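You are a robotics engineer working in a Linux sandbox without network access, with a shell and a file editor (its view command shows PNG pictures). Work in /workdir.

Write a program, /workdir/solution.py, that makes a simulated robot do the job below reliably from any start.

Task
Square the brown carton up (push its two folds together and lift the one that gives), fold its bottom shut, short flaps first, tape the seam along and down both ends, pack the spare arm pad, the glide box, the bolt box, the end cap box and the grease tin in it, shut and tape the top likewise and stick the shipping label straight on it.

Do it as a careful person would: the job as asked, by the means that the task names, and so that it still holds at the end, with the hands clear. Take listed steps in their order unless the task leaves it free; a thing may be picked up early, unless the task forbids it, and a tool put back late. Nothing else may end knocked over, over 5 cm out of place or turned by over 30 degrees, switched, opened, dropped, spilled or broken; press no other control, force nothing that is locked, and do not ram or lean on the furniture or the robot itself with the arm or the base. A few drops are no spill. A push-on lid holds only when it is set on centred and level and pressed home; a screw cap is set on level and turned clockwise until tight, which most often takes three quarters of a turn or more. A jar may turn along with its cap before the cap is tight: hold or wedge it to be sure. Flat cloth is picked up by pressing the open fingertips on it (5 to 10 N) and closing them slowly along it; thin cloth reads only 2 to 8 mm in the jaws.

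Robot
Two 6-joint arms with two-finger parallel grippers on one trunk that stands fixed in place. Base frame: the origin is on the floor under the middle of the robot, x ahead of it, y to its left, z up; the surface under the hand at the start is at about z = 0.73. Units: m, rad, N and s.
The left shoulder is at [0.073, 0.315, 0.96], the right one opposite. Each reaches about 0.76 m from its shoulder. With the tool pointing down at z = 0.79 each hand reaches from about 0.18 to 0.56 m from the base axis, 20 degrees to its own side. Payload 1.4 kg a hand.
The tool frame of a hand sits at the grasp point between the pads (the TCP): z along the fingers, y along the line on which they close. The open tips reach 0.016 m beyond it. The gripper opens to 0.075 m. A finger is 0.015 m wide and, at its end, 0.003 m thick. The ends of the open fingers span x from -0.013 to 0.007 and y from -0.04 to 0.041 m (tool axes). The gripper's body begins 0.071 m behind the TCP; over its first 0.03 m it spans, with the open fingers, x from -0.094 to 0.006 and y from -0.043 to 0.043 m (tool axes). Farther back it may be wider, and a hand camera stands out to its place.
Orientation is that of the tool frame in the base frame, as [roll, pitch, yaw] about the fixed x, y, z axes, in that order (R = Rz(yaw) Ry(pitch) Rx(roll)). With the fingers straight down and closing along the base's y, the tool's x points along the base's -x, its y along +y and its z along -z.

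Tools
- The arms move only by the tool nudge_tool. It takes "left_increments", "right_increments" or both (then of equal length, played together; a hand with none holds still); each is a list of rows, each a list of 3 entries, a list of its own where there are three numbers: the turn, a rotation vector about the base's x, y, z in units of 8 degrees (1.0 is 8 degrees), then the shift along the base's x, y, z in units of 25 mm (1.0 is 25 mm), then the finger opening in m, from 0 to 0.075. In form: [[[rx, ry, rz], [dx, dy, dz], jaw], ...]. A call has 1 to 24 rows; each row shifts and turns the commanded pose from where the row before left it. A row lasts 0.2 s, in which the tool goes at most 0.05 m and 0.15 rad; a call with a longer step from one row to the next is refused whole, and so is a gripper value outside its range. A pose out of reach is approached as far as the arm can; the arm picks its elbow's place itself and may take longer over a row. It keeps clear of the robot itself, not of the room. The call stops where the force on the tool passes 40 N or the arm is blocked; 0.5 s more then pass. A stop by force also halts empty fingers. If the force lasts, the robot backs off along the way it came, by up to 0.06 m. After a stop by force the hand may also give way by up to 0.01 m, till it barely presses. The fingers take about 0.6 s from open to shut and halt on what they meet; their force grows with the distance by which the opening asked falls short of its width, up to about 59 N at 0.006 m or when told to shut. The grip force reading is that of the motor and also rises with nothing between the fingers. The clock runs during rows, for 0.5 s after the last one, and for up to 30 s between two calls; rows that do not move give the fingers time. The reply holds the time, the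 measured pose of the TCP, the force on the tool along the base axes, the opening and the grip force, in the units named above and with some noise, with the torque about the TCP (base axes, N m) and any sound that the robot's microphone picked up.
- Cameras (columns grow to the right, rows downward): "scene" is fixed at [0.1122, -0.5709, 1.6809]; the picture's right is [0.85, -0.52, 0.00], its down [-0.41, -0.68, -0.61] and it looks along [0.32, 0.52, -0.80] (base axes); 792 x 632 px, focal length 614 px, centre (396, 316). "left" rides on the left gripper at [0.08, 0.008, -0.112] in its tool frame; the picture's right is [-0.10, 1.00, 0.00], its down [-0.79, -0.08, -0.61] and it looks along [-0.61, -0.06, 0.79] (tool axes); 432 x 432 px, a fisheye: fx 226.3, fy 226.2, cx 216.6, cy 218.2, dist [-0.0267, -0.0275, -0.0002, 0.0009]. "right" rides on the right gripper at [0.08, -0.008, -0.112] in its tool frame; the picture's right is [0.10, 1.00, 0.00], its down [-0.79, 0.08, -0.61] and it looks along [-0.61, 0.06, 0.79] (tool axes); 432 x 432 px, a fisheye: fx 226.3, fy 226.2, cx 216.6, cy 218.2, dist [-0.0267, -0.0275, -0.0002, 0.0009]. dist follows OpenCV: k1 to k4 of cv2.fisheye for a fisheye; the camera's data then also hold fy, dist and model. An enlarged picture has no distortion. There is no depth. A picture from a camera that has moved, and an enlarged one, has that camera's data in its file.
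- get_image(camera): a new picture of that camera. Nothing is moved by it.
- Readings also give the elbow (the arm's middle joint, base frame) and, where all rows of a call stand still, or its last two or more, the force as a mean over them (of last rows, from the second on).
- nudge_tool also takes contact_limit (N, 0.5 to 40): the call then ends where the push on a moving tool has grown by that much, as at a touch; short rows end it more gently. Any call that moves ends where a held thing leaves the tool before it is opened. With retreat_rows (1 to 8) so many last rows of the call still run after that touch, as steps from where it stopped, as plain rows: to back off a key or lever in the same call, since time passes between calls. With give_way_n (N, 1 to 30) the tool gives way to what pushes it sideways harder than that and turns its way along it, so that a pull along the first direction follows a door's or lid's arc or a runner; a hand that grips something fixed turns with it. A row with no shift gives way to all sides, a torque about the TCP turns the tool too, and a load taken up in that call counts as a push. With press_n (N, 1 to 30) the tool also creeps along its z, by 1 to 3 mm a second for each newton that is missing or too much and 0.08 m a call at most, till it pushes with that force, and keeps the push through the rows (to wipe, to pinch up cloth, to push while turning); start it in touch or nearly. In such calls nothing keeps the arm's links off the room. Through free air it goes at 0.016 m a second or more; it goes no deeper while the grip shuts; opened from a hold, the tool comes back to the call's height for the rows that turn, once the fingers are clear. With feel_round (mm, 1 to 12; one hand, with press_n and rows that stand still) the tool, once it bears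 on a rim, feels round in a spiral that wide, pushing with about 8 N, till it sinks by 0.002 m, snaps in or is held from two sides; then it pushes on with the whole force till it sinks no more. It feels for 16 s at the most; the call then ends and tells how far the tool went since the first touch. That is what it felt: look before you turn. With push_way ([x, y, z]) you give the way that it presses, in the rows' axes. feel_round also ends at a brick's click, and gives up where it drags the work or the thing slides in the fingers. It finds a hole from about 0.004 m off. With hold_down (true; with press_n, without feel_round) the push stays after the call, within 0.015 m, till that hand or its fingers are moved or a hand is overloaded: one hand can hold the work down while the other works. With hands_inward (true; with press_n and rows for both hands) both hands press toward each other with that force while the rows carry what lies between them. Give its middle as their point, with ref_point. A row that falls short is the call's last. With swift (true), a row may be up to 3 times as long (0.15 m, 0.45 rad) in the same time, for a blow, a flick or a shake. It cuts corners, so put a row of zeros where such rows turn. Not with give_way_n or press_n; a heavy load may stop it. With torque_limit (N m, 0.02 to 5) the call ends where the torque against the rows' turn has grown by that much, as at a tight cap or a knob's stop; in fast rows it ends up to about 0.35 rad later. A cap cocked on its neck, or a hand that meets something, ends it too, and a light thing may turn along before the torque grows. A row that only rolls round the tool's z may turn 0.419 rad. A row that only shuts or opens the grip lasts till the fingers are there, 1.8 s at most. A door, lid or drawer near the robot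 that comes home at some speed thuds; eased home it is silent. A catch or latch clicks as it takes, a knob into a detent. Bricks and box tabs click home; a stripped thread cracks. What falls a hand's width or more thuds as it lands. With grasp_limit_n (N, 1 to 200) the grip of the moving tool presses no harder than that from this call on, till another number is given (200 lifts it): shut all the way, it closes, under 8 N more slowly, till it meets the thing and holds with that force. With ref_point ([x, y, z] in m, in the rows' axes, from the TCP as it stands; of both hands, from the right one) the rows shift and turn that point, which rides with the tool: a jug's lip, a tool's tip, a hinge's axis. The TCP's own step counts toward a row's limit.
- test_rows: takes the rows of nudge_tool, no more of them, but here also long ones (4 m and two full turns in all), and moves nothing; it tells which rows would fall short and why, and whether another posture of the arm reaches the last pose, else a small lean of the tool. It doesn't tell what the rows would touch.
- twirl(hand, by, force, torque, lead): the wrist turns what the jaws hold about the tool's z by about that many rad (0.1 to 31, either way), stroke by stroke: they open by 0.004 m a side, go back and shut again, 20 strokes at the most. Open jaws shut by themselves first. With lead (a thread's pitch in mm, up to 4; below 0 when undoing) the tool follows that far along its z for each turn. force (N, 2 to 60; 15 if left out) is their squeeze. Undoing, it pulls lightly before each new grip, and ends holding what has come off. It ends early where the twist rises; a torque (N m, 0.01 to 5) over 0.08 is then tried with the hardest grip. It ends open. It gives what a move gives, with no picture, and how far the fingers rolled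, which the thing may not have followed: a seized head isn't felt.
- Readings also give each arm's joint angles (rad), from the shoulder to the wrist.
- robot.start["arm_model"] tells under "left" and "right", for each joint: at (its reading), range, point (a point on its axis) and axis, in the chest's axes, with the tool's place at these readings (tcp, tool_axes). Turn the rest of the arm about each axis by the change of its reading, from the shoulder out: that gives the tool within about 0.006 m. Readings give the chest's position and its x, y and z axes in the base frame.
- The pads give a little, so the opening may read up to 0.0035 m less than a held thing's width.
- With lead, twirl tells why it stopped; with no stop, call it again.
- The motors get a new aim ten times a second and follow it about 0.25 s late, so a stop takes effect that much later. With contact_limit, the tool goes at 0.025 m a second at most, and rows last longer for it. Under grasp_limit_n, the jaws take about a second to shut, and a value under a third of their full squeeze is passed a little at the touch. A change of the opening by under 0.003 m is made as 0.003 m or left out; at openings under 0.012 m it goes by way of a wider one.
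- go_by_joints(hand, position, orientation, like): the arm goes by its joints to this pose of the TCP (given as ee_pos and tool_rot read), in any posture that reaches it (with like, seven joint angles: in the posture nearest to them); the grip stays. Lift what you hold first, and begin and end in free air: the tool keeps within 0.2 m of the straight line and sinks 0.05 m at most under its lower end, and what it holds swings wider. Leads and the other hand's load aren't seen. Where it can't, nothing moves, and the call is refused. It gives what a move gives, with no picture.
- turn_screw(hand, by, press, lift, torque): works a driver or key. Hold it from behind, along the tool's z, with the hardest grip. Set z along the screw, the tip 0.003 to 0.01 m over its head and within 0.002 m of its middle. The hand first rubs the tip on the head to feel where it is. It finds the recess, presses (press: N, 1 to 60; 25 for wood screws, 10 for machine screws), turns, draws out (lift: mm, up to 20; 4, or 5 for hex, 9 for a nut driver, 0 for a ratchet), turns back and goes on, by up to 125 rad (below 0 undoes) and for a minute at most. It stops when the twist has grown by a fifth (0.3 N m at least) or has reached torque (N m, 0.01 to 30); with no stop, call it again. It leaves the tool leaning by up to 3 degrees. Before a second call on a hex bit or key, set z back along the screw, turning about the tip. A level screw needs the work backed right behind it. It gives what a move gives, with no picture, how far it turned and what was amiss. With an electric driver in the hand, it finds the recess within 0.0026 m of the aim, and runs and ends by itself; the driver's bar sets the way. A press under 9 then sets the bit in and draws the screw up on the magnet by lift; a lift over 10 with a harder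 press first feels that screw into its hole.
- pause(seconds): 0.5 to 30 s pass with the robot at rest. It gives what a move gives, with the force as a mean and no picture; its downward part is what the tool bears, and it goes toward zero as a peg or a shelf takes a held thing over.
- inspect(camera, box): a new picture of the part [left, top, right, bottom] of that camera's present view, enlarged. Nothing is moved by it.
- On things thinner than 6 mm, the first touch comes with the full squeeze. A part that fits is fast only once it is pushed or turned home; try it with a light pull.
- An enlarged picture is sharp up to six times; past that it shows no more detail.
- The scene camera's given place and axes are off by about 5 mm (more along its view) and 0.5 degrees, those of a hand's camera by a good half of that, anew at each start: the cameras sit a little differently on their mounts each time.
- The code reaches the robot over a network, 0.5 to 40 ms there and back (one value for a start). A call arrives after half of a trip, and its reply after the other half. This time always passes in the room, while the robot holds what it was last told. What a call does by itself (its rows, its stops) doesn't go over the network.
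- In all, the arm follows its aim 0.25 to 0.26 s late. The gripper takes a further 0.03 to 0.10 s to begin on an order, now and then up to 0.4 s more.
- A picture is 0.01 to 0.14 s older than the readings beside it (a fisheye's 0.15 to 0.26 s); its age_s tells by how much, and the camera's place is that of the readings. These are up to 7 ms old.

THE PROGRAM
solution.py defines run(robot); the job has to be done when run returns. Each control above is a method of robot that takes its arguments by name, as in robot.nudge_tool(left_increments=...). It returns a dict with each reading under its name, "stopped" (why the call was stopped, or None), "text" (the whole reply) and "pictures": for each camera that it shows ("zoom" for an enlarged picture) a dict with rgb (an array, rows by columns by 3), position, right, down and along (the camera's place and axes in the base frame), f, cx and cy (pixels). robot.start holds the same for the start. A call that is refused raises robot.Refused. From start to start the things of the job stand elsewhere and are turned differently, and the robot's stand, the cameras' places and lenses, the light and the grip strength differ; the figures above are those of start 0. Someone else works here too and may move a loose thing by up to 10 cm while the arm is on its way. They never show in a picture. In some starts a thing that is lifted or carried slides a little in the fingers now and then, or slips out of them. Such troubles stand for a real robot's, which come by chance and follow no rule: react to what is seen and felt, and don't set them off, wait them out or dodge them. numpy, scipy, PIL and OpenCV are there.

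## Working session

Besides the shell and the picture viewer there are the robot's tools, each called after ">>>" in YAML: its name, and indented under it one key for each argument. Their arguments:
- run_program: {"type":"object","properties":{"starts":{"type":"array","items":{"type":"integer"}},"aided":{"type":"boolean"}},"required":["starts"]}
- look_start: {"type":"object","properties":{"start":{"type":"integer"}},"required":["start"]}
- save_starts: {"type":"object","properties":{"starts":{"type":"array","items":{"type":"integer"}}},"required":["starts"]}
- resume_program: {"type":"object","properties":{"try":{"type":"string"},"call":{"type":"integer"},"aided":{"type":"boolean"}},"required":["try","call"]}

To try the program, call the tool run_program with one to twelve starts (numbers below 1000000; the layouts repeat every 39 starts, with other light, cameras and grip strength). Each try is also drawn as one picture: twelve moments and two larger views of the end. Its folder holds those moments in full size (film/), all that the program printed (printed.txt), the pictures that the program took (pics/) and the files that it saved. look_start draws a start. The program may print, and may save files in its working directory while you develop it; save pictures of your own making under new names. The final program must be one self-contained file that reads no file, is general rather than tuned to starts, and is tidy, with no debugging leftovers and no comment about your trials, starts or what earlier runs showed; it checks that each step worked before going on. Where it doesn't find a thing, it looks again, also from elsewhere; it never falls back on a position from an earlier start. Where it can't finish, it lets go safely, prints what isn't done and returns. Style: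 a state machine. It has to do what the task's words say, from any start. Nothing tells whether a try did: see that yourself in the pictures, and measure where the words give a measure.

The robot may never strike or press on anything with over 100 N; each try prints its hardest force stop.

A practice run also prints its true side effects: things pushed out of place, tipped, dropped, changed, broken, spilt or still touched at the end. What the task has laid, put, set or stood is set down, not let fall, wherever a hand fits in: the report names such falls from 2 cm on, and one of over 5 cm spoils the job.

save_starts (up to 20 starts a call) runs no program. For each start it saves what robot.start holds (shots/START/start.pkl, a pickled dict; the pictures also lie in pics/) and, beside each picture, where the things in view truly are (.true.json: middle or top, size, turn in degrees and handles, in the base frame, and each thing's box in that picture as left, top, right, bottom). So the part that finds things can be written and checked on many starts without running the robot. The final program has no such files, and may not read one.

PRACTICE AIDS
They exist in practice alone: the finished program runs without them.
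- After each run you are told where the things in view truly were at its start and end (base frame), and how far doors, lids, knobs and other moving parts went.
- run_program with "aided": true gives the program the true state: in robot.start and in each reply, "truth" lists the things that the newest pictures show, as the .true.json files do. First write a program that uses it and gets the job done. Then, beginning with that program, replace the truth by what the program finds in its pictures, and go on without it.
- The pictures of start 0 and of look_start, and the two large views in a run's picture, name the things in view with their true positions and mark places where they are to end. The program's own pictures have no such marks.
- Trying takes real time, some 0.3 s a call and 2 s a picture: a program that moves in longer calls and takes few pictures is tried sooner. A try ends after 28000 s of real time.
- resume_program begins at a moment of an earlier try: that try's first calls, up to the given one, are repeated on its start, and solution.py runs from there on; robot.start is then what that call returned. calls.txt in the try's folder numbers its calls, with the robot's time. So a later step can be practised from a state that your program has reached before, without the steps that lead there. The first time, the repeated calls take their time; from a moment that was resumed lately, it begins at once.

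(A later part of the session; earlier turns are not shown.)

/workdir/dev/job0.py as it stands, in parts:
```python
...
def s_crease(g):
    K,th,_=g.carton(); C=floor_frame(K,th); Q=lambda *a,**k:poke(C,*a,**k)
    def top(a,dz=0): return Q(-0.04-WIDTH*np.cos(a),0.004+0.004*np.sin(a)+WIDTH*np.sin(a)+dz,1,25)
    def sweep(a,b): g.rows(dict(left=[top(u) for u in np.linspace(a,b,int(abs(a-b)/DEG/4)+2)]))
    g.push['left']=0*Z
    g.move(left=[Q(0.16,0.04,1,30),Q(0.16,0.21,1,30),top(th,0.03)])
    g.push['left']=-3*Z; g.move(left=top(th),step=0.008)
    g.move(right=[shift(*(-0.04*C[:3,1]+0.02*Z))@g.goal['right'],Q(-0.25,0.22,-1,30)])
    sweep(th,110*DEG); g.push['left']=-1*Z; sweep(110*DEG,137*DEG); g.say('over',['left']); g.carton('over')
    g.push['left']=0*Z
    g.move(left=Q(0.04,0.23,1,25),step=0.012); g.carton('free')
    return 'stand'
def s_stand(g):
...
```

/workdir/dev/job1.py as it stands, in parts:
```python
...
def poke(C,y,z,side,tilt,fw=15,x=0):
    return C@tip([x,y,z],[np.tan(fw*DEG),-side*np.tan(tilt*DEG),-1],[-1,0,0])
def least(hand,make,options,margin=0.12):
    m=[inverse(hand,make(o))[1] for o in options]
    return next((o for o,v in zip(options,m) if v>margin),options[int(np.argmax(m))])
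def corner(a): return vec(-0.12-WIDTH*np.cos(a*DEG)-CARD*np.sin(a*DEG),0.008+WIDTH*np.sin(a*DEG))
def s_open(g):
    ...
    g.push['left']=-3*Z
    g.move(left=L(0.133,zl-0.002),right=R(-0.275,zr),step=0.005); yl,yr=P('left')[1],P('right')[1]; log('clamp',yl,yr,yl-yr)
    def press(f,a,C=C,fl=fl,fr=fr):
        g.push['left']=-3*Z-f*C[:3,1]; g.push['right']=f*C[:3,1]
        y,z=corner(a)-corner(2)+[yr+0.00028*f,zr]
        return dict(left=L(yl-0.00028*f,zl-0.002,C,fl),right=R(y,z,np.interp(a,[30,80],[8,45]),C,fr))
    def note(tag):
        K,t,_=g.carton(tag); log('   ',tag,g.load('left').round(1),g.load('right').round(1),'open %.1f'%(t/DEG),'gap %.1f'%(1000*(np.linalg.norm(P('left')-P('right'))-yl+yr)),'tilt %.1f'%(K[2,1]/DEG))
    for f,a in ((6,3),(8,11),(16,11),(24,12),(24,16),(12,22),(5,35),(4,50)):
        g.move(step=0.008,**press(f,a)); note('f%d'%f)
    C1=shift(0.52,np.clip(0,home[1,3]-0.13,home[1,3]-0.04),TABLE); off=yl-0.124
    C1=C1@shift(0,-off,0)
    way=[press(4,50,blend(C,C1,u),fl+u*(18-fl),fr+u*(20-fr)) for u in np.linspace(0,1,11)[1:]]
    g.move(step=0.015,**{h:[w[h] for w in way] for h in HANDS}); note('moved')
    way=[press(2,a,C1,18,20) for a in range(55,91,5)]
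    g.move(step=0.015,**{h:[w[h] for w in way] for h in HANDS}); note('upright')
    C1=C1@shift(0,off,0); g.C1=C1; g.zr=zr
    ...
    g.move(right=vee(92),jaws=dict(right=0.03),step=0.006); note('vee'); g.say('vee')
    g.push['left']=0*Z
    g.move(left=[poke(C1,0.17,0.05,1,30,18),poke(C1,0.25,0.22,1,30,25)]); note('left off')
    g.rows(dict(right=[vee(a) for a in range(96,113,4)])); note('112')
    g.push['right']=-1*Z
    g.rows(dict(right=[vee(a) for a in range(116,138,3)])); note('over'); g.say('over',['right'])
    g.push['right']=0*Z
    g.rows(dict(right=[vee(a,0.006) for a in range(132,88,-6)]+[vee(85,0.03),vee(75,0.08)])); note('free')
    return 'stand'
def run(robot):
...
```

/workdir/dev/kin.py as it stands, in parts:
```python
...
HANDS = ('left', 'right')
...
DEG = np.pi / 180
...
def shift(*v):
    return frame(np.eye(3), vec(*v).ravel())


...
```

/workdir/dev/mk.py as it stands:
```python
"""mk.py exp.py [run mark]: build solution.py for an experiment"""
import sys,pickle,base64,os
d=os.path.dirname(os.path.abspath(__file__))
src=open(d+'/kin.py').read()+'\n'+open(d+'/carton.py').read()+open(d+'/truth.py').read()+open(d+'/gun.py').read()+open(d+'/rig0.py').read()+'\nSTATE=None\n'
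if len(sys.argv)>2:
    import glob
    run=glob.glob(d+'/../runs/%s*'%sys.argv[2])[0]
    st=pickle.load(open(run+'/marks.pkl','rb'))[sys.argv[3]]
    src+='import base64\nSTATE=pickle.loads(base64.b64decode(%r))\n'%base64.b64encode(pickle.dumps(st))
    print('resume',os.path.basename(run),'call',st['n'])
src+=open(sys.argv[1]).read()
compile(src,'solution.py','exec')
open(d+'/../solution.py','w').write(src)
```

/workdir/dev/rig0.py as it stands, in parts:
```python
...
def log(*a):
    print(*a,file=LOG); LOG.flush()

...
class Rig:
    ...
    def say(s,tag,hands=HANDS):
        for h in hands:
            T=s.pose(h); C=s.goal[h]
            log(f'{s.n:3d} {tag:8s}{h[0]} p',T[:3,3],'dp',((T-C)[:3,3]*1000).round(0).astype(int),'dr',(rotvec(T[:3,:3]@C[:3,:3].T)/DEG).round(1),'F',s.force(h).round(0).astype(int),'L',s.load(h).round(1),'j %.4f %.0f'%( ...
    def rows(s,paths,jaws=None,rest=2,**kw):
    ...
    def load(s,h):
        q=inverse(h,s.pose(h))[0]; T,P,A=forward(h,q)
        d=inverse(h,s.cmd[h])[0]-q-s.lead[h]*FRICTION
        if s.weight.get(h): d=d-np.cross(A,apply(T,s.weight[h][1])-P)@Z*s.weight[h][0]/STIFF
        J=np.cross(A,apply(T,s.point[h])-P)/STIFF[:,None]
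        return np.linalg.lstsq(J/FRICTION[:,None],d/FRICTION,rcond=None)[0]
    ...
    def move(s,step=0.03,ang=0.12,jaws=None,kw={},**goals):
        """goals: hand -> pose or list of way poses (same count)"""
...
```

```bash
cd /workdir; dev/v 3 0.45 's09* s1*.png' | cut -c1-150; ls runs | tail -2
```

```text
/workdir/runs/024_start5
     s01_look K [ 0.44  -0.06   0.737] a[1. 0. 0.] b[-0.  1.  0.] open 2 bot:0/0/0/? top:0/0/0/?
fw 3 6
  6 touch   l p [0.438 0.167 0.746] dp [-1  1  8] dr [-1.1  0.3  0.2] F [-1  1  6] L [ 0.5 -1.4 -3.7] j 0.0000 40
  6 touch   r p [ 0.436 -0.281  0.746] dp [-2 -1  7] dr [ 0.2 -0.1  0.1] F [-1 -1  9] L [ 0.6  0.4 -2.9] j 0.0000 36
clamp 0.13423990227586155 -0.28203966593794194 0.4162795682138035
     s02_f6 K [ 0.44  -0.048  0.737] a[ 1.   -0.01 -0.  ] b[ 0.01  1.   -0.  ] open 2 bot:0/0/0/? top:0/0/0/?
    f6 [ 0.2 -6.3 -5. ] [0.3 5.  3. ] open 2.0 gap -7.6 tilt -0.0
     s03_f8 K [ 0.441 -0.048  0.747] a[ 1. -0.  0.] b[ 0.    1.   -0.05] open 2 bot:0/0/0/? top:0/0/0/?
    f8 [ 0.2 -8.5 -5.2] [0.2 7.2 3. ] open 2.0 gap -9.8 tilt -2.8
     s04_f16 K [ 0.441 -0.047  0.748] a[ 1.   -0.01  0.  ] b[0.01 1.   0.  ] open 10 bot:-0/0/-0/-0 top:0/0/0/?
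    f16 [  0.4 -16.6  -5.5] [ 0.5 15.1  1.6] open 9.5 gap -16.5 tilt 0.0
     s05_f24 K [ 0.441 -0.047  0.752] a[ 1.   -0.01 -0.  ] b[0.01 1.   0.  ] open 12 bot:-0/0/-0/-0 top:0/0/0/?
    f24 [ -0.3 -24.3  -5.4] [ 0.7 23.4 -1.1] open 12.4 gap -22.9 tilt 0.0
     s06_f24 K [ 0.442 -0.046  0.759] a[ 1.   -0.01  0.  ] b[0.01 1.   0.  ] open 17 bot:-0/0/0/-0 top:0/0/0/?
    f24 [ -0.4 -24.2  -5.3] [ 0.8 23.4 -1.5] open 17.1 gap -24.9 tilt 0.0
     s07_f12 K [ 0.442 -0.044  0.764] a[ 1.   -0.01 -0.  ] b[0.01 1.   0.  ] open 21 bot:-0/0/0/-0 top:0/0/0/?
    f12 [ -0.7 -11.7  -4.6] [ 0.6 11.7  0.3] open 20.9 gap -18.8 tilt 0.1
     s08_f5 K [ 0.441 -0.036  0.78 ] a[ 1.    0.01 -0.  ] b[-0.01  1.    0.  ] open 33 bot:-0/0/0/-0 top:0/0/0/?
    f5 [-0.7 -4.3 -3.9] [0.1 5.1 0.6] open 33.1 gap -23.9 tilt 0.2
     s09_f4 K [ 0.441 -0.022  0.798] a[1.   0.01 0.  ] b[-0.01  1.    0.01] open 48 bot:-0/0/0/-0 top:0/0/0/?
    f4 [-0.8 -3.4 -4. ] [0.3 4.4 0.2] open 48.3 gap -39.8 tilt 0.4
     s10_moved K [ 0.487 -0.042  0.799] a[0.99 0.17 0.  ] b[-0.16  0.98 -0.11] open 32 bot:-0/0/0/-0 top:0/0/0/?
    moved [  9.  -15.3 -17.6] [ 0.1  1.2 -0.1] open 31.5 gap -17.2 tilt -6.2
     s11_upright K [ 0.49  -0.006  0.84 ] a[0.97 0.23 0.01] b[-0.22  0.95 -0.23] open 55 bot:-0/0/0/-0 top:0/0/0/?
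    upright [  9.  -13.  -17.1] [0.2 1.4 1. ] open 54.6 gap -81.7 tilt -13.0
     s12_ajar K [0.488 0.003 0.865] a[0.97 0.22 0.  ] b[-0.2   0.87 -0.45] open 41 bot:-0/0/0/-0 top:0/0/0/?
    ajar [  9.  -13.  -17.1] [-0.3  1.2  0.9] open 40.8 gap -92.5 tilt -25.6
     s13_vee K [0.486 0.002 0.868] a[0.98 0.2  0.  ] b[-0.18  0.86 -0.47] open 38 bot:-0/0/0/-0 top:0/0/0/?
    vee [  9.  -12.9 -16.9] [-0.4  0.1  0.4] open 37.9 gap -107.7 tilt -27.0
 31 vee     l p [0.461 0.148 0.745] dp [-55  32   2] dr [ 4.  14.5  1.3] F [-16  14  20] L [  9.  -12.9 -16.9] j 0.0000 39
 31 vee     r p [ 0.513 -0.131  0.895] dp [ -3   1 -17] dr [-0.9  1.8  0.1] F [10  0 -1] L [-0.4  0.1  0.4] j 0.0302 0
     s14_left off K [0.494 0.016 0.859] a[0.99 0.1  0.  ] b[-0.09  0.89 -0.45] open 31 bot:-0/0/0/-0 top:0/0/0/?
    left off [-0.4 -0.1  0.2] [-0.5  0.1  0.9] open 31.1 gap -50.4 tilt -25.8
     s15_112 K [0.486 0.069 0.864] a[ 1.    0.02 -0.  ] b[-0.02  0.88 -0.47] open 34 bot:-0/0/0/-0 top:0/1/0/-0
    112 [-0.2 -0.2 -0.1] [-0.1  0.9 -1. ] open 34.5 gap -104.0 tilt -26.8
     s16_over K [0.486 0.096 0.886] a[ 1.    0.03 -0.  ] b[-0.02  0.81 -0.58] open 40 bot:-0/0/0/-0 top:0/1/0/0
    over [-0.3 -0.1 -0. ] [ 0.2  2.5 -3.7] open 40.5 gap -144.9 tilt -33.4
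 37 over    r p [ 0.521 -0.022  0.868] dp [  6 -10   5] dr [-0.4 -0.8 -0.7] F [-10  -8   0] L [ 0.2  2.5 -3.7] j 0.0301 0
     s17_free K [0.488 0.006 0.743] a[ 1.    0.02 -0.  ] b[-0.02  1.   -0.  ] open 6 bot:-0/0/0/-0 top:0/0/0/0
    free [-0.1 -0.2 -0.3] [-1.  -0.1  1.2] open 6.2 gap -6.5 tilt -0.0
MARK stand call 40
023_start5
024_start5ls: cannot access 's14_left': No such file or directory
ls: cannot access 'off.png': No such file or directory
Traceback (most recent call last):
  File "/workdir/dev/montage.py", line 15, in <module>
    montage(sys.argv[4:],sys.argv[1],int(sys.argv[2]),float(sys.argv[3]))
    ~~~~~~~^^^^^^^^^^^^^^^^^^^^^^^^^^^^^^^^^^^^^^^^^^^^^^^^^^^^^^^^^^^^^^
  File "/workdir/dev/montage.py", line 4, in montage
    h=max(i.shape[0] for i in ims); w=max(i.shape[1] for i in ims)
  File "/workdir/dev/montage.py", line 4, in <genexpr>
    h=max(i.shape[0] for i in ims); w=max(i.shape[1] for i in ims)
          ^^^^^^^
AttributeError: 'NoneType' object has no attribute 'shape'
```

```bash
cd /workdir
python3 - <<'E'
s=open('/workdir/dev/job1.py').read()
a=s.index("    for f,a in ((6,3)"); b=s.index("    return 'stand'")
s=s[:a]+'''    def run_way(way,step=0.012): g.move(step=step,**{h:[w[h] for w in way] for h in HANDS})
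    for f,a in ((6,3),(8,11),(16,11),(24,14),(12,22),(5,35)):
        g.move(step=0.008,**press(f,a))
    note('gave')
    run_way([press(2,a) for a in range(40,86,5)]); note('upright')
    run_way([press(0,a) for a in range(80,20,-10)],0.025)
    C=C@shift(0,yl-0.126,0); C1=C@shift(0,-0.07,0)
    def vee(a,C=C,dz=0,dy=0):
        t=np.interp(a,[40,90],[25,32]); y,z=corner(a)+[dy,dz]
        return poke(C,y+0.03*np.cos(t*DEG)+0.06*np.sin(t*DEG)**2/np.cos(t*DEG)*np.interp(a,[60,90],[1,0]),z-0.03*np.sin(t*DEG),-1,t,np.interp(a,[12,90],[fr,fv]))
    fv=20; fv=least('right',lambda f:poke(C1,0.03,0.11,-1,32,f),range(15,50,5),0.15); log('fv',fv)
    g.move(right=[poke(C,-0.30,0.085,-1,15,fr),poke(C,-0.30,0.13,-1,25,fr)]); note('let go')
    g.move(right=poke(C,-0.275,0.12,-1,25,fr),jaws=dict(right=0.06))
    g.move(right=vee(15,dy=-0.025),step=0.015); note('vee')
    g.move(right=vee(15,dy=0.005),step=0.01); g.push['right']=3*b
    g.rows(dict(right=[vee(a) for a in range(18,62,4)])); note('60')
    g.push['right']=1.5*b-2*Z
    g.rows(dict(right=[vee(a) for a in range(62,91,4)])); note('90')
    g.push['left']=0*Z; g.push['right']=1.5*b-1*Z
    g.move(left=poke(C,0.126,0.015,1,30,fl+10),right=vee(90),step=0.008)
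    g.move(left=poke(C1,0.122,0.015,1,30,fl+10),right=vee(90,C1),step=0.012); note('shifted')
    g.push['right']=1.5*b-3*Z; g.move(right=vee(92,C1))
    g.move(left=[poke(C1,0.17,0.05,1,30,18),poke(C1,0.25,0.22,1,30,25)]); note('leftoff')
    g.rows(dict(right=[vee(a,C1) for a in range(96,113,4)])); note('112')
    g.push['right']=-1*Z
    g.rows(dict(right=[vee(a,C1) for a in range(116,138,3)])); note('over'); g.say('over',['right'])
    g.push['right']=0*Z
    g.rows(dict(right=[vee(a,C1,0.006) for a in range(132,88,-6)]+[vee(90,C1,0.02,-0.02),vee(90,C1,0.07,-0.05)])); note('free')
'''+s[b:]
s=s.replace("np.interp(a,[30,80],[8,45])","np.interp(a,[30,80],[8,3])")
open('/workdir/dev/job1.py','w').write(s)
E
python3 dev/mk.py dev/job1.py
```

```text
(no output)
```

>>> run_program:
  starts: [5]
  aided: true

```text
start 5: the program ran to its end; ended at 57 s after 40 calls; force stops 0; side effects: none; picture: runs/025_start5/film.png
truly, at the start (base frame, m): brown carton middle [0.44, 0.025, 0.732], turned -90.0 degrees; spare arm pad middle [0.52, 0.318, 0.754], turned 90.0 degrees; brown carton inside top [0.395, 0.025, 0.818], turned -90.0 degrees; glide box middle [0.73, 0.278, 0.761], turned 90.0 degrees; bolt box middle [0.635, 0.273, 0.757], turned 90.0 degrees; end cap box middle [0.73, 0.373, 0.759], turned 180.0 degrees; grease tin middle [0.625, 0.368, 0.757], turned 90.0 degrees; shipping label middle [0.535, -0.515, 0.817], turned -90.0 degrees; brown carton back bottom flap middle [0.346, -0.145, 0.742], turned to 0.0 degrees (shut 90.0, open 0.0); brown carton front bottom flap middle [0.346, 0.025, 0.732], turned to 0.0 degrees (shut 90.0, open 0.0); brown carton back wall middle [0.44, -0.145, 0.742], turned to 178.0 degrees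 (shut 90.0, open 0.0); brown carton left bottom flap middle [0.35, 0.06, 0.739], turned to 0.0 degrees (shut 90.0, open 0.0); brown carton left wall middle [0.44, 0.06, 0.739], turned to 2.0 degrees (shut 90.0, open 0.0); brown carton back top flap middle [0.534, -0.145, 0.742], turned to 0.0 degrees (shut 90.0, open 0.0); brown carton front top flap middle [0.534, 0.025, 0.732], turned to 0.0 degrees (shut 90.0, open 0.0); brown carton left top flap middle [0.53, 0.06, 0.739], turned to 0.0 degrees (shut 90.0, open 0.0)
truly, at the end (base frame, m): brown carton middle [0.442, 0.011, 0.732], turned -86.0 degrees; spare arm pad middle [0.52, 0.318, 0.754], turned 90.0 degrees; brown carton inside top [0.398, 0.008, 0.818], turned -86.0 degrees; glide box middle [0.73, 0.278, 0.761], turned 90.0 degrees; bolt box middle [0.635, 0.273, 0.757], turned 90.0 degrees; end cap box middle [0.73, 0.373, 0.759], turned 180.0 degrees; grease tin middle [0.625, 0.368, 0.757], turned 90.0 degrees; shipping label middle [0.535, -0.515, 0.817], turned -90.0 degrees; brown carton back wall middle [0.449, -0.07, 0.885], turned to 118.7 degrees (shut 90.0, open 0.0); brown carton back bottom flap middle [0.355, -0.077, 0.885], turned to 0.0 degrees (shut 90.0, open 0.0); brown carton right wall middle [0.455, -0.151, 0.807], turned to 61.3 degrees (shut 90.0, open 0.0); brown carton right bottom flap middle [0.365, -0.158, 0.807], turned to -0.0 degrees (shut 90.0, open 0.0); brown carton back top flap middle [0.542, -0.063, 0.885], turned to 0.0 degrees (shut 90.0, open 0.0); brown carton right top flap middle [0.544, -0.144, 0.807], turned to -0.0 degrees (shut 90.0, open 0.0); brown carton left wall middle [0.436, 0.092, 0.809], turned to 61.3 degrees (shut 90.0, open 0.0); brown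 carton left top flap middle [0.526, 0.098, 0.809], turned to 0.0 degrees (shut 90.0, open 0.0)
truly, parts that move: brown carton back bottom flap turns from 90 (shut) to 0 (open) degrees: 0 at the start, 0 to 0 on the way, 0 at the end; brown carton front bottom flap turns from 90 (shut) to 0 (open) degrees: 0 at the start, 0 to 0.4 on the way, 0.4 at the end; brown carton back wall turns from 90 (shut) to 0 (open) degrees: 178 at the start, 51.1 to 178 on the way, 118.7 at the end; brown carton left bottom flap turns from 90 (shut) to 0 (open) degrees: 0 at the start, 0 to 0 on the way, 0 at the end; brown carton left wall turns from 90 (shut) to 0 (open) degrees: 2 at the start, 2 to 128.9 on the way, 61.3 at the end; brown carton back top flap turns from 90 (shut) to 0 (open) degrees: 0 at the start, 0 to 0 on the way, 0 at the end; brown carton front top flap turns from 90 (shut) to 0 (open) degrees: 0 at the start, 0 to 0.1 on the way, 0 at the end; brown carton left top flap turns from 90 (shut) to 0 (open) degrees: 0 at the start, 0 to 0 on the way, 0 at the end
```

```bash
cd /workdir; dev/v 4 0.4 | cut -c1-130
```

```text
/workdir/runs/025_start5
     s01_look K [ 0.44  -0.06   0.737] a[1. 0. 0.] b[-0.  1.  0.] open 2 bot:0/0/0/? top:0/0/0/?
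fw 3 6
  6 touch   l p [0.439 0.164 0.746] dp [-1 -2  8] dr [-0.3  0.1 -0.2] F [0 2 7] L [ 1.  -0.3 -1.5] j 0.0000 40
  6 touch   r p [ 0.439 -0.281  0.746] dp [ 0 -1  7] dr [ 0.1 -0.   0.1] F [0 0 8] L [ 0.9  0.4 -3.4] j 0.0000 36
clamp 0.1320156894327408 -0.28191993472330423 0.413935624156045
     s02_gave K [ 0.443 -0.037  0.781] a[ 1.   -0.01  0.  ] b[0.01 1.   0.  ] open 34 bot:0/0/0/-0 top:0/0/0/?
    gave [-0.9 -4.7 -3.7] [0.3 5.1 1.2] open 33.6 gap -22.0 tilt 0.1
     s03_upright K [0.444 0.027 0.82 ] a[ 1.    0.01 -0.  ] b[-0.01  1.    0.01] open 87 bot:0/0/0/-0 top:0/0/0/-0
    upright [-0.9 -1.8 -3.6] [-0.2  1.7 -0.8] open 86.9 gap -107.2 tilt 0.4
fv 15
     s04_let go K [ 0.441 -0.044  0.768] a[ 1. -0.  0.] b[0. 1. 0.] open 24 bot:0/0/0/-0 top:0/0/0/-0
    let go [-0.9 -0.4 -4.1] [-0.1 -0.5  1.8] open 23.9 gap 29.7 tilt 0.0
     s05_vee K [ 0.442 -0.048  0.754] a[ 1. -0.  0.] b[ 0.  1. -0.] open 14 bot:0/0/0/-0 top:0/0/0/-0
    vee [-0.9 -0.5 -4.1] [ 0.2  0.4 -0.8] open 14.0 gap -13.7 tilt -0.0
     s06_60 K [ 0.442 -0.009  0.807] a[ 1.   -0.01 -0.  ] b[0.01 1.   0.01] open 60 bot:0/0/0/-0 top:0/0/0/-0
    60 [-0.8 -0.7 -4.4] [ 1.2  3.3 -2.8] open 59.5 gap -86.6 tilt 0.7
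     s07_90 K [0.443 0.032 0.82 ] a[ 1. -0. -0.] b[0.   1.   0.02] open 89 bot:0/0/0/-0 top:0/0/0/-0
    90 [-0.8 -0.6 -4.1] [ 1.2  2.8 -4. ] open 89.1 gap -134.4 tilt 1.1
     s08_shifted K [ 0.44  -0.032  0.821] a[ 1.    0.06 -0.  ] b[-0.06  1.    0.03] open 86 bot:0/0/0/-0 top:0/0/0/-0
    shifted [ 0.3 -2.5  1.9] [ 0.   1.9 -3.3] open 86.5 gap -128.9 tilt 1.6
     s09_leftoff K [ 0.439 -0.028  0.818] a[1.   0.06 0.  ] b[-0.06  1.    0.  ] open 86 bot:0/0/0/-0 top:0/0/0/-0
    leftoff [-0.5  0.3  0.6] [-0.1  1.8 -4.7] open 85.8 gap -69.3 tilt 0.1
     s10_112 K [0.438 0.026 0.818] a[1.   0.08 0.  ] b[-0.08  1.    0.  ] open 95 bot:0/0/0/-0 top:0/0/0/-0
    112 [-0.4  0.3  0.4] [ 1.   2.4 -6.3] open 94.7 gap -129.3 tilt 0.0
     s11_over K [0.435 0.074 0.8  ] a[1.   0.07 0.  ] b[-0.07  1.    0.  ] open 129 bot:0/0/0/-0 top:0/0/0/-0
    over [-0.4  0.2  0.4] [ 0.9 -0.3 -4.4] open 128.9 gap -184.6 tilt 0.0
 37 over    r p [ 0.443 -0.008  0.871] dp [ 6 12 19] dr [ 3.6 -2.   1. ] F [-5 -2  5] L [ 0.9 -0.3 -4.4] j 0.0605 2
     s12_free K [ 0.445 -0.03   0.808] a[ 1.    0.07 -0.  ] b[-0.07  1.    0.  ] open 61 bot:0/0/0/-0 top:0/0/0/-0
    free [-0.2  0.1  0.2] [-0.7 -0.5  1. ] open 61.4 gap -14.9 tilt 0.0
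MARK stand call 40ls: cannot access 's04_let': No such file or directory
ls: cannot access 'go.png': No such file or directory
```

```bash
cd /workdir
python3 - <<'E'
s=open('/workdir/dev/job1.py').read()
a=s.index("    g.rows(dict(right=[vee(a,C1) for a in range(96"); b=s.index("    return 'stand'")
s=s[:a]+'''    def top(a,dz=0):
        t=np.interp(a,[92,115],[32,12]); y,z=corner(a)
        return poke(C1,y+0.06*np.cos(32*DEG),z+dz,-1,t,fv)@shift(0,0.0375,0)
    g.rows(dict(right=[top(92)@shift(0,w/2-0.0375,0) for w in (0.065,0.07,0.075)]),dict(right=[0.065,0.07,0.075]))
    g.rows(dict(right=[top(a) for a in range(95,113,3)])); note('112')
    g.push['right']=-0.5*Z
    g.rows(dict(right=[top(a) for a in range(116,141,3)])); note('over'); g.say('over',['right'])
    g.push['right']=0*Z
    g.rows(dict(right=[top(a,0.008) for a in range(136,102,-4)]+[top(100,0.03),top(100,0.07)])); note('free')
'''+s[b:]
s=s.replace("let go","letgo").replace("poke(C1,0.03,0.11,-1,32,f)","poke(C1,0.02,0.11,-1,12,f)")
open('/workdir/dev/job1.py','w').write(s)
E
python3 dev/mk.py dev/job1.py
python3 - <<'E'
import json,glob
for n in range(20):
    T={}
    for c in('scene','left','right'):
        try:
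            for t in json.load(open(f'/workdir/shots/{n}/pics/000_{c}.true.json'))['things']: T[t['name']]=t
        except Exception as e: pass
    t=T.get('brown carton inside'); print(n,t['top'][:2],t['yaw']+90,end=' | ')
E
```

```text
0 [0.437, 0.059] 5.0 | 1 [0.395, 0.045] -10.0 | 2 [0.374, 0.016] 8.0 | 3 [0.445, 0.075] 0.0 | 4 [0.408, 0.04] -16.0 | 5 [0.395, 0.025] 0.0 | 6 [0.353, 0.179] 4.0 | 7 [0.335, -0.021] 25.0 | 8 [0.43, 0.021] -3.0 | 9 [0.4, 0.136] 3.0 | 10 [0.372, -0.038] 7.0 | 11 [0.389, -0.037] 17.0 | 12 [0.333, -0.038] 4.0 | 13 [0.376, -0.043] 1.0 | 14 [0.428, 0.08] -9.0 | 15 [0.448, 0.167] 4.0 | 16 [0.465, 0.014] -13.0 | 17 [0.405, 0.08] 33.0 | 18 [0.385, -0.021] 32.0 | 19 [0.378, 0.179] 5.0 | 
```

>>> run_program:
  starts: [17,6,12]
  aided: true

```text
start 17: the program ran to its end; ended at 60 s after 41 calls; force stops 0; side effects: none; picture: runs/026_start17/film.png
truly, at the start (base frame, m): brown carton middle [0.442, 0.104, 0.732], turned -57.0 degrees; spare arm pad middle [0.597, 0.381, 0.754], turned -88.0 degrees; brown carton inside top [0.405, 0.08, 0.818], turned -57.0 degrees; glide box middle [0.386, 0.415, 0.761], turned -88.0 degrees; bolt box middle [0.481, 0.423, 0.757], turned -88.0 degrees; end cap box middle [0.389, 0.32, 0.759], turned 2.0 degrees; grease tin middle [0.494, 0.328, 0.757], turned -88.0 degrees; shipping label middle [0.515, -0.472, 0.817], turned -97.0 degrees; brown carton front bottom flap middle [0.364, 0.053, 0.732], turned to 0.0 degrees (shut 90.0, open 0.0); brown carton left bottom flap middle [0.348, 0.084, 0.739], turned to 0.0 degrees (shut 90.0, open 0.0); brown carton back bottom flap middle [0.456, -0.09, 0.742], turned to 0.0 degrees (shut 90.0, open 0.0); teal work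 t-shirt middle [0.477, 0.672, 0.774], its own corners (two of the hem, then the upper outer ends) [[0.383, 0.664, 0.734], [0.488, 0.692, 0.732], [0.397, 0.544, 0.742], [0.408, 0.732, 0.731]], the middle of its top edge [0.588, 0.64, 0.734], 12% lying open; brown carton right bottom flap middle [0.479, -0.117, 0.735], turned to -0.0 degrees (shut 90.0, open 0.0); brown carton left wall middle [0.423, 0.133, 0.739], turned to 2.0 degrees (shut 90.0, open 0.0); brown carton back wall middle [0.535, -0.038, 0.742], turned to 178.0 degrees (shut 90.0, open 0.0); brown carton left top flap middle [0.498, 0.183, 0.739], turned to 0.0 degrees (shut 90.0, open 0.0)
truly, at the end (base frame, m): brown carton middle [0.435, 0.111, 0.732], turned -57.0 degrees; spare arm pad middle [0.596, 0.386, 0.754], turned -89.0 degrees; brown carton inside top [0.398, 0.087, 0.818], turned -57.0 degrees; glide box middle [0.386, 0.422, 0.761], turned -89.0 degrees; bolt box middle [0.48, 0.429, 0.757], turned -89.0 degrees; end cap box middle [0.387, 0.327, 0.759], turned 1.0 degrees; grease tin middle [0.492, 0.334, 0.757], turned -89.0 degrees; shipping label middle [0.515, -0.472, 0.817], turned -97.0 degrees; brown carton back wall middle [0.529, -0.03, 0.742], turned to 178.0 degrees (shut 90.0, open 0.0); brown carton back bottom flap middle [0.451, -0.082, 0.741], turned to 0.3 degrees (shut 90.0, open 0.0); brown carton left wall middle [0.416, 0.141, 0.739], turned to 2.0 degrees (shut 90.0, open 0.0); brown carton front bottom flap middle [0.357, 0.059, 0.732], turned to 0.0 degrees (shut 90.0, open 0.0); brown carton right wall middle [0.549, -0.06, 0.735], turned to 2.0 degrees (shut 90.0, open 0.0); brown carton left bottom flap middle [0.341, 0.091, 0.738], turned to 0.3 degrees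 (shut 90.0, open 0.0); brown carton right bottom flap middle [0.474, -0.109, 0.735], turned to 0.0 degrees (shut 90.0, open 0.0); brown carton left top flap middle [0.491, 0.19, 0.739], turned to -0.3 degrees (shut 90.0, open 0.0)
truly, parts that move: brown carton front bottom flap turns from 90 (shut) to 0 (open) degrees: 0 at the start, 0 to 0 on the way, 0 at the end; brown carton left bottom flap turns from 90 (shut) to 0 (open) degrees: 0 at the start, 0 to 0.3 on the way, 0.3 at the end; brown carton back bottom flap turns from 90 (shut) to 0 (open) degrees: 0 at the start, 0 to 0.4 on the way, 0.3 at the end; brown carton right bottom flap turns from 90 (shut) to 0 (open) degrees: -0 at the start, -0 to -0 on the way, 0 at the end; brown carton left wall turns from 90 (shut) to 0 (open) degrees: 2 at the start, 2 to 2 on the way, 2 at the end; brown carton back wall turns from 90 (shut) to 0 (open) degrees: 178 at the start, 178 to 178 on the way, 178 at the end; brown carton left top flap turns from 90 (shut) to 0 (open) degrees: 0 at the start, -0.3 to 0 on the way, -0.3 at the end; brown carton right wall turns from 90 (shut) to 0 (open) degrees: 2 at the start, 2 to 2 on the way, 2 at the end

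start 6: the program ran to its end; ended at 58 s after 41 calls; force stops 0; side effects: none; picture: runs/026_start6/film.png
truly, at the start (base frame, m): brown carton middle [0.397, 0.182, 0.732], turned -86.0 degrees; spare arm pad middle [0.6, 0.438, 0.754], turned -93.0 degrees; brown carton inside top [0.353, 0.179, 0.818], turned -86.0 degrees; glide box middle [0.393, 0.49, 0.761], turned -93.0 degrees; bolt box middle [0.488, 0.49, 0.757], turned -93.0 degrees; end cap box middle [0.388, 0.395, 0.759], turned -3.0 degrees; grease tin middle [0.493, 0.394, 0.757], turned -93.0 degrees; shipping label middle [0.533, -0.332, 0.817], turned -88.0 degrees; brown carton back bottom flap middle [0.316, 0.005, 0.742], turned to 0.0 degrees (shut 90.0, open 0.0); brown carton right bottom flap middle [0.323, -0.029, 0.735], turned to -0.0 degrees (shut 90.0, open 0.0); brown carton back wall middle [0.41, 0.012, 0.742], turned to 178.0 degrees (shut 90.0, open 0.0); brown carton front bottom flap middle [0.303, 0.175, 0.732], turned to 0.0 degrees (shut 90.0, open 0.0); brown carton right wall middle [0.412, -0.023, 0.735], turned to 2.0 degrees (shut 90.0, open 0.0); brown carton left bottom flap middle [0.305, 0.21, 0.739], turned to 0.0 degrees (shut 90.0, open 0.0); order board middle [0.506, 0.444, 0.736], turned -93.0 degrees; brown carton left wall middle [0.394, 0.217, 0.739], turned to 2.0 degrees (shut 90.0, open 0.0)
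truly, at the end (base frame, m): brown carton middle [0.397, 0.165, 0.732], turned -87.0 degrees; spare arm pad middle [0.6, 0.442, 0.754], turned -93.0 degrees; brown carton inside top [0.352, 0.163, 0.818], turned -87.0 degrees; glide box middle [0.393, 0.493, 0.761], turned -93.0 degrees; bolt box middle [0.488, 0.493, 0.757], turned -93.0 degrees; end cap box middle [0.387, 0.398, 0.759], turned -3.0 degrees; grease tin middle [0.493, 0.398, 0.757], turned -93.0 degrees; shipping label middle [0.533, -0.332, 0.817], turned -88.0 degrees; order board middle [0.505, 0.447, 0.736], turned -93.0 degrees; brown carton left wall middle [0.395, 0.2, 0.739], turned to 2.0 degrees (shut 90.0, open 0.0); brown carton back wall middle [0.406, -0.004, 0.742], turned to 178.0 degrees (shut 90.0, open 0.0); brown carton left bottom flap middle [0.305, 0.196, 0.739], turned to -0.3 degrees (shut 90.0, open 0.0); brown carton front top flap middle [0.491, 0.17, 0.732], turned to 0.8 degrees (shut 90.0, open 0.0); brown carton front bottom flap middle [0.303, 0.16, 0.732], turned to 0.4 degrees (shut 90.0, open 0.0); brown carton left top flap middle [0.485, 0.205, 0.739], turned to -1.1 degrees (shut 90.0, open 0.0); brown carton back bottom flap middle [0.312, -0.009, 0.742], turned to 0.1 degrees (shut 90.0, open 0.0)
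truly, parts that move: brown carton back bottom flap turns from 90 (shut) to 0 (open) degrees: 0 at the start, 0 to 0.1 on the way, 0.1 at the end; brown carton right bottom flap turns from 90 (shut) to 0 (open) degrees: -0 at the start, -0 to 0.1 on the way, 0.1 at the end; brown carton back wall turns from 90 (shut) to 0 (open) degrees: 178 at the start, 178 to 178 on the way, 178 at the end; brown carton front bottom flap turns from 90 (shut) to 0 (open) degrees: 0 at the start, 0 to 0.4 on the way, 0.4 at the end; brown carton right wall turns from 90 (shut) to 0 (open) degrees: 2 at the start, 2 to 2 on the way, 2 at the end; brown carton left bottom flap turns from 90 (shut) to 0 (open) degrees: 0 at the start, -0.3 to 0 on the way, -0.3 at the end; brown carton left wall turns from 90 (shut) to 0 (open) degrees: 2 at the start, 2 to 2 on the way, 2 at the end; brown carton left top flap turns from 90 (shut) to 0 (open) degrees: 0 at the start, -1.2 to 1 on the way, -1.1 at the end

start 12: the program ran to its end; ended at 58 s after 41 calls; force stops 0; side effects: none; picture: runs/026_start12/film.png
truly, at the start (base frame, m): brown carton middle [0.377, -0.034, 0.732], turned -86.0 degrees; spare arm pad middle [0.523, 0.229, 0.754], turned -98.0 degrees; brown carton inside top [0.333, -0.038, 0.818], turned -86.0 degrees; glide box middle [0.321, 0.297, 0.761], turned -98.0 degrees; bolt box middle [0.416, 0.289, 0.757], turned -98.0 degrees; end cap box middle [0.308, 0.203, 0.759], turned -8.0 degrees; grease tin middle [0.413, 0.194, 0.757], turned -98.0 degrees; shipping label middle [0.487, -0.537, 0.817], turned -84.0 degrees; brown carton back bottom flap middle [0.296, -0.211, 0.742], turned to 0.0 degrees (shut 90.0, open 0.0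); brown carton front bottom flap middle [0.283, -0.041, 0.732], turned to 0.0 degrees (shut 90.0, open 0.0); order board middle [0.429, 0.242, 0.736], turned -98.0 degrees; brown carton back wall middle [0.39, -0.204, 0.742], turned to 178.0 degrees (shut 90.0, open 0.0); brown carton left bottom flap middle [0.285, -0.006, 0.739], turned to 0.0 degrees (shut 90.0, open 0.0); brown carton left wall middle [0.374, 0.001, 0.739], turned to 2.0 degrees (shut 90.0, open 0.0); brown carton back top flap middle [0.483, -0.197, 0.742], turned to 0.0 degrees (shut 90.0, open 0.0); brown carton front top flap middle [0.471, -0.027, 0.732], turned to 0.0 degrees (shut 90.0, open 0.0)
truly, at the end (base frame, m): brown carton middle [0.38, -0.042, 0.732], turned -87.0 degrees; spare arm pad middle [0.523, 0.229, 0.754], turned -98.0 degrees; brown carton inside top [0.335, -0.044, 0.819], turned -87.0 degrees; glide box middle [0.321, 0.297, 0.761], turned -98.0 degrees; bolt box middle [0.416, 0.289, 0.757], turned -98.0 degrees; end cap box middle [0.308, 0.203, 0.759], turned -8.0 degrees; grease tin middle [0.413, 0.194, 0.757], turned -98.0 degrees; shipping label middle [0.487, -0.537, 0.817], turned -84.0 degrees; order board middle [0.429, 0.242, 0.736], turned -98.0 degrees; brown carton back wall middle [0.389, -0.212, 0.742], turned to 178.0 degrees (shut 90.0, open 0.0); brown carton left wall middle [0.378, -0.007, 0.739], turned to 2.0 degrees (shut 90.0, open 0.0); brown carton back bottom flap middle [0.295, -0.217, 0.742], turned to 0.0 degrees (shut 90.0, open 0.0); brown carton front bottom flap middle [0.286, -0.047, 0.732], turned to -0.0 degrees (shut 90.0, open 0.0); brown carton left bottom flap middle [0.288, -0.012, 0.739], turned to 0.0 degrees (shut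 90.0, open 0.0); brown carton front top flap middle [0.474, -0.037, 0.732], turned to -0.0 degrees (shut 90.0, open 0.0); brown carton back top flap middle [0.483, -0.206, 0.742], turned to 0.1 degrees (shut 90.0, open 0.0)
truly, parts that move: brown carton back bottom flap turns from 90 (shut) to 0 (open) degrees: 0 at the start, 0 to 0 on the way, 0 at the end; brown carton front bottom flap turns from 90 (shut) to 0 (open) degrees: 0 at the start, 0 to 0 on the way, -0 at the end; brown carton back wall turns from 90 (shut) to 0 (open) degrees: 178 at the start, 178 to 178 on the way, 178 at the end; brown carton left bottom flap turns from 90 (shut) to 0 (open) degrees: 0 at the start, 0 to 0 on the way, 0 at the end; brown carton left wall turns from 90 (shut) to 0 (open) degrees: 2 at the start, 2 to 2 on the way, 2 at the end; brown carton back top flap turns from 90 (shut) to 0 (open) degrees: 0 at the start, 0 to 0.1 on the way, 0.1 at the end; brown carton front top flap turns from 90 (shut) to 0 (open) degrees: 0 at the start, 0 to 0 on the way, -0 at the end; brown carton left top flap turns from 90 (shut) to 0 (open) degrees: 0 at the start, 0 to 0 on the way, 0 at the end
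```

```bash
cd /workdir; for r in $(ls -d runs/* | tail -3); do echo $r; grep -v '^     s[0-9]' $r/log.txt | cut -c1-120; grep '^     s[0-9]' $r/log.txt | tail -1 | cut -c1-100; done
```

```text
runs/026_start12
fw 3 6
  6 touch   l p [0.363 0.108 0.745] dp [-3  2  7] dr [-0.2  0.7 -0.1] F [-2  2 10] L [ 1.5 -2.2 -3.6] j 0.0000 41
  6 touch   r p [ 0.398 -0.332  0.755] dp [ 1  7 15] dr [0.1 0.2 0.7] F [-2  1 14] L [ 1.1 -0.9 -7.3] j 0.0000 40
clamp 0.1359394691141933 -0.2773565054611113 0.4132959745753046
    gave [-0.1 -0.1 -1.9] [ 0.2 -0.4  1. ] open 2.0 gap -61.9 tilt 0.0
    upright [-0.   0.1 -1.7] [ 0.   0.1 -0.2] open 2.0 gap -113.9 tilt 0.0
fv 15
    letgo [-0.2  1.5 -2.3] [ 0.1  0.2 -0.2] open 2.0 gap 27.0 tilt 0.1
    vee [-0.2  1.2 -2.7] [ 0.3 -0.1 -0.3] open 2.0 gap -20.2 tilt 0.0
    60 [-0.1  1.1 -2.7] [ 0.4 -1.3  1.9] open 2.0 gap -101.3 tilt 0.0
    90 [-0.2  1.  -2.8] [ 0.5  0.  -1.4] open 2.0 gap -147.9 tilt 0.0
    shifted [-0.5  0.7  0.7] [ 0.2  0.4 -0.4] open 2.0 gap -154.9 tilt 0.0
    leftoff [ 0.8 -1.6 -2.3] [ 0.   0.  -1.8] open 2.0 gap -68.4 tilt -0.0
    112 [ 1.  -1.8 -2.7] [ 0.2 -0.8  1.1] open 2.0 gap -181.4 tilt 0.0
    over [ 1.  -1.8 -2.6] [ 0.1  0.5 -0.6] open 2.0 gap -224.1 tilt 0.0
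 38 over    r p [ 0.367 -0.005  0.868] dp [-4 -2 -2] dr [-0.7  0.5  0.2] F [-6 -6 -1] L [ 0.1  0.5 -0.6] j 0.0749 0
    free [ 1.2 -2.1 -3.2] [ 0.3  0.2 -0.9] open 2.0 gap -151.4 tilt -0.0
MARK stand call 41
     s12_free K [ 0.384 -0.127  0.737] a[1.   0.05 0.  ] b[-0.05  1.   -0.  ] open 2 bot:-0/0/0/? to
runs/026_start17
fw 3 24
   unreachable right 8 [ 0.24   1.202  0.317  1.295  0.253 -0.232]
  6 touch   l p [0.367 0.222 0.746] dp [2 1 8] dr [-0.6 -0.1  0.2] F [-4  5 14] L [ 2.8 -2.9 -5.9] j 0.0000 43
  6 touch   r p [ 0.603 -0.155  0.745] dp [0 0 7] dr [0.4 0.5 0.1] F [3 0 6] L [ 1.7  0.9 -4. ] j 0.0000 42
clamp 0.1325177914720595 -0.2980306822547086 0.4305484737267681
    gave [ 3.1 -3.4 -2.6] [-3.1  5.   1.1] open 2.0 gap -23.3 tilt -10.7
    upright [ 1.4 -1.5 -3.3] [-6.5 12.6 -3.3] open 2.0 gap -23.9 tilt -25.6
fv 20
   unreachable right 1 [ 0.184  1.369  0.24   1.233  0.38  -0.282]
    letgo [ 0.7 -0.9 -5.1] [-2.  -1.7  4. ] open 2.0 gap -9.3 tilt -0.0
   unreachable right 0 [ 0.178  1.326  0.24   1.351  0.531 -0.253]
   unreachable right 0 [ 0.179  1.35   0.24   1.327  0.531 -0.252]
    vee [ 0.9 -1.3 -5.7] [ 0.2  0.9 -2.6] open 2.0 gap -30.9 tilt -0.0
   unreachable right 0 [ 0.201  1.475  0.24   1.191  0.526 -0.229]
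   unreachable right 3 [ 0.255  1.311  0.411  1.169  0.51  -0.175]
    60 [ 1.  -1.5 -6. ] [ 0.  -0.3 -0. ] open 2.0 gap -124.2 tilt 0.7
   unreachable right 0 [ 0.362  1.277  0.24   1.361  0.529 -0.06 ]
    90 [ 1.  -1.4 -5.8] [-0.1  0.3 -1.8] open 2.0 gap -162.9 tilt 0.7
   unreachable right 0 [0.462 1.253 0.24  1.367 0.567 0.053]
   unreachable right 0 [0.443 1.254 0.24  1.377 0.572 0.031]
    shifted [ 0.3 -0.5 -0.7] [-0.5 -1.5  2.4] open 2.0 gap -191.0 tilt 0.0
   unreachable right 0 [ 0.345  1.261  0.24   1.434  0.595 -0.084]
    leftoff [-1.7  1.1  2.1] [-1.2 -1.3  0.3] open 2.0 gap -92.2 tilt 0.0
   unreachable right 0 [0.441 1.195 0.24  1.438 0.573 0.029]
   unreachable right 0 [0.481 1.183 0.24  1.42  0.518 0.063]
    112 [-0.9  0.6  1.1] [ 0.6  0.8 -1.2] open 2.0 gap -201.4 tilt 0.0
   unreachable right 0 [0.703 1.128 0.373 1.271 0.153 0.19 ]
    over [-0.6  0.3  0.5] [-0.8 -0.8  2.9] open 2.0 gap -235.4 tilt 0.0
 38 over    r p [0.42  0.12  0.853] dp [ -2  -5 -17] dr [-1.7  1.2 -0.1] F [3 2 2] L [-0.8 -0.8  2.9] j 0.0747 0
   unreachable right 2 [0.761 1.149 0.377 1.238 0.132 0.244]
    free [-0.4  0.1  0.1] [ 0.5  1.  -1.5] open 2.0 gap -170.9 tilt -0.0
MARK stand call 41
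     s12_free K [0.482 0.04  0.737] a[0.83 0.55 0.  ] b[-0.55  0.83 -0.  ] open 2 bot:0/0/0/0 top:0/
runs/026_start6
fw 3 6
  6 touch   l p [0.388 0.323 0.744] dp [2 1 6] dr [-0.3  0.2  0.4] F [-2  2  8] L [ 0.5 -0.9 -3. ] j 0.0000 41
  6 touch   r p [ 0.417 -0.12   0.746] dp [-1  3  6] dr [0.3 0.4 0.4] F [ 1 -1  7] L [ 0.7  0.3 -2.9] j 0.0000 40
clamp 0.13351715462547808 -0.28011437387968546 0.41363152850516355
    gave [ 0.8 -6.  -5.4] [-0.8  8.1  1.1] open 2.0 gap -4.1 tilt -11.4
   unreachable right 19 [ 0.749  1.186  0.24   1.601 -0.025  0.676]
    upright [ 1.1 -6.5 -8.7] [-5.7 15.8 -6.5] open 2.0 gap -4.4 tilt -26.4
fv 15
    letgo [ 0.9 -4.5 -8.5] [-0.1 -1.   2. ] open 2.0 gap 40.2 tilt 0.0
    vee [ 0.9 -4.5 -8.5] [ 0.  -0.1  0.7] open 2.0 gap -3.3 tilt 0.0
    60 [ 1.  -4.5 -8.5] [-0.2 -0.8  1.9] open 2.0 gap -87.9 tilt 0.0
    90 [ 1.  -4.5 -8.5] [ 0.2 -0.5  1.3] open 2.0 gap -133.1 tilt 0.0
    shifted [ 0.5 -1.4 -1.2] [ 0.3 -0.2  0.8] open 2.0 gap -152.7 tilt -0.0
    leftoff [ 0.1 -0.  -0. ] [-0.3 -0.4 -0.3] open 2.0 gap -66.2 tilt 0.0
    112 [ 0.3 -0.2 -0.4] [-0.1 -0.6  0.5] open 2.0 gap -183.2 tilt 0.0
   unreachable right 0 [ 0.891  1.201  0.24   1.375 -0.047  0.836]
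    over [ 0.2 -0.3 -0.5] [-0.6 -0.5  0.4] open 2.0 gap -197.6 tilt 0.0
 38 over    r p [0.368 0.179 0.86 ] dp [-23 -32 -11] dr [ 0.  -0.4  0. ] F [-1 -3  2] L [-0.6 -0.5  0.4] j 0.0750 0
   unreachable right 0 [ 0.949  1.269  0.24   1.309 -0.066  0.891]
    free [ 0.3 -0.3 -0.6] [-0.4  0.6 -1.4] open 2.0 gap -150.5 tilt 0.0
MARK stand call 41
     s12_free K [0.401 0.081 0.737] a[ 1.    0.05 -0.  ] b[-0.05  1.    0.  ] open 2 bot:0/-0/0/0 to
```

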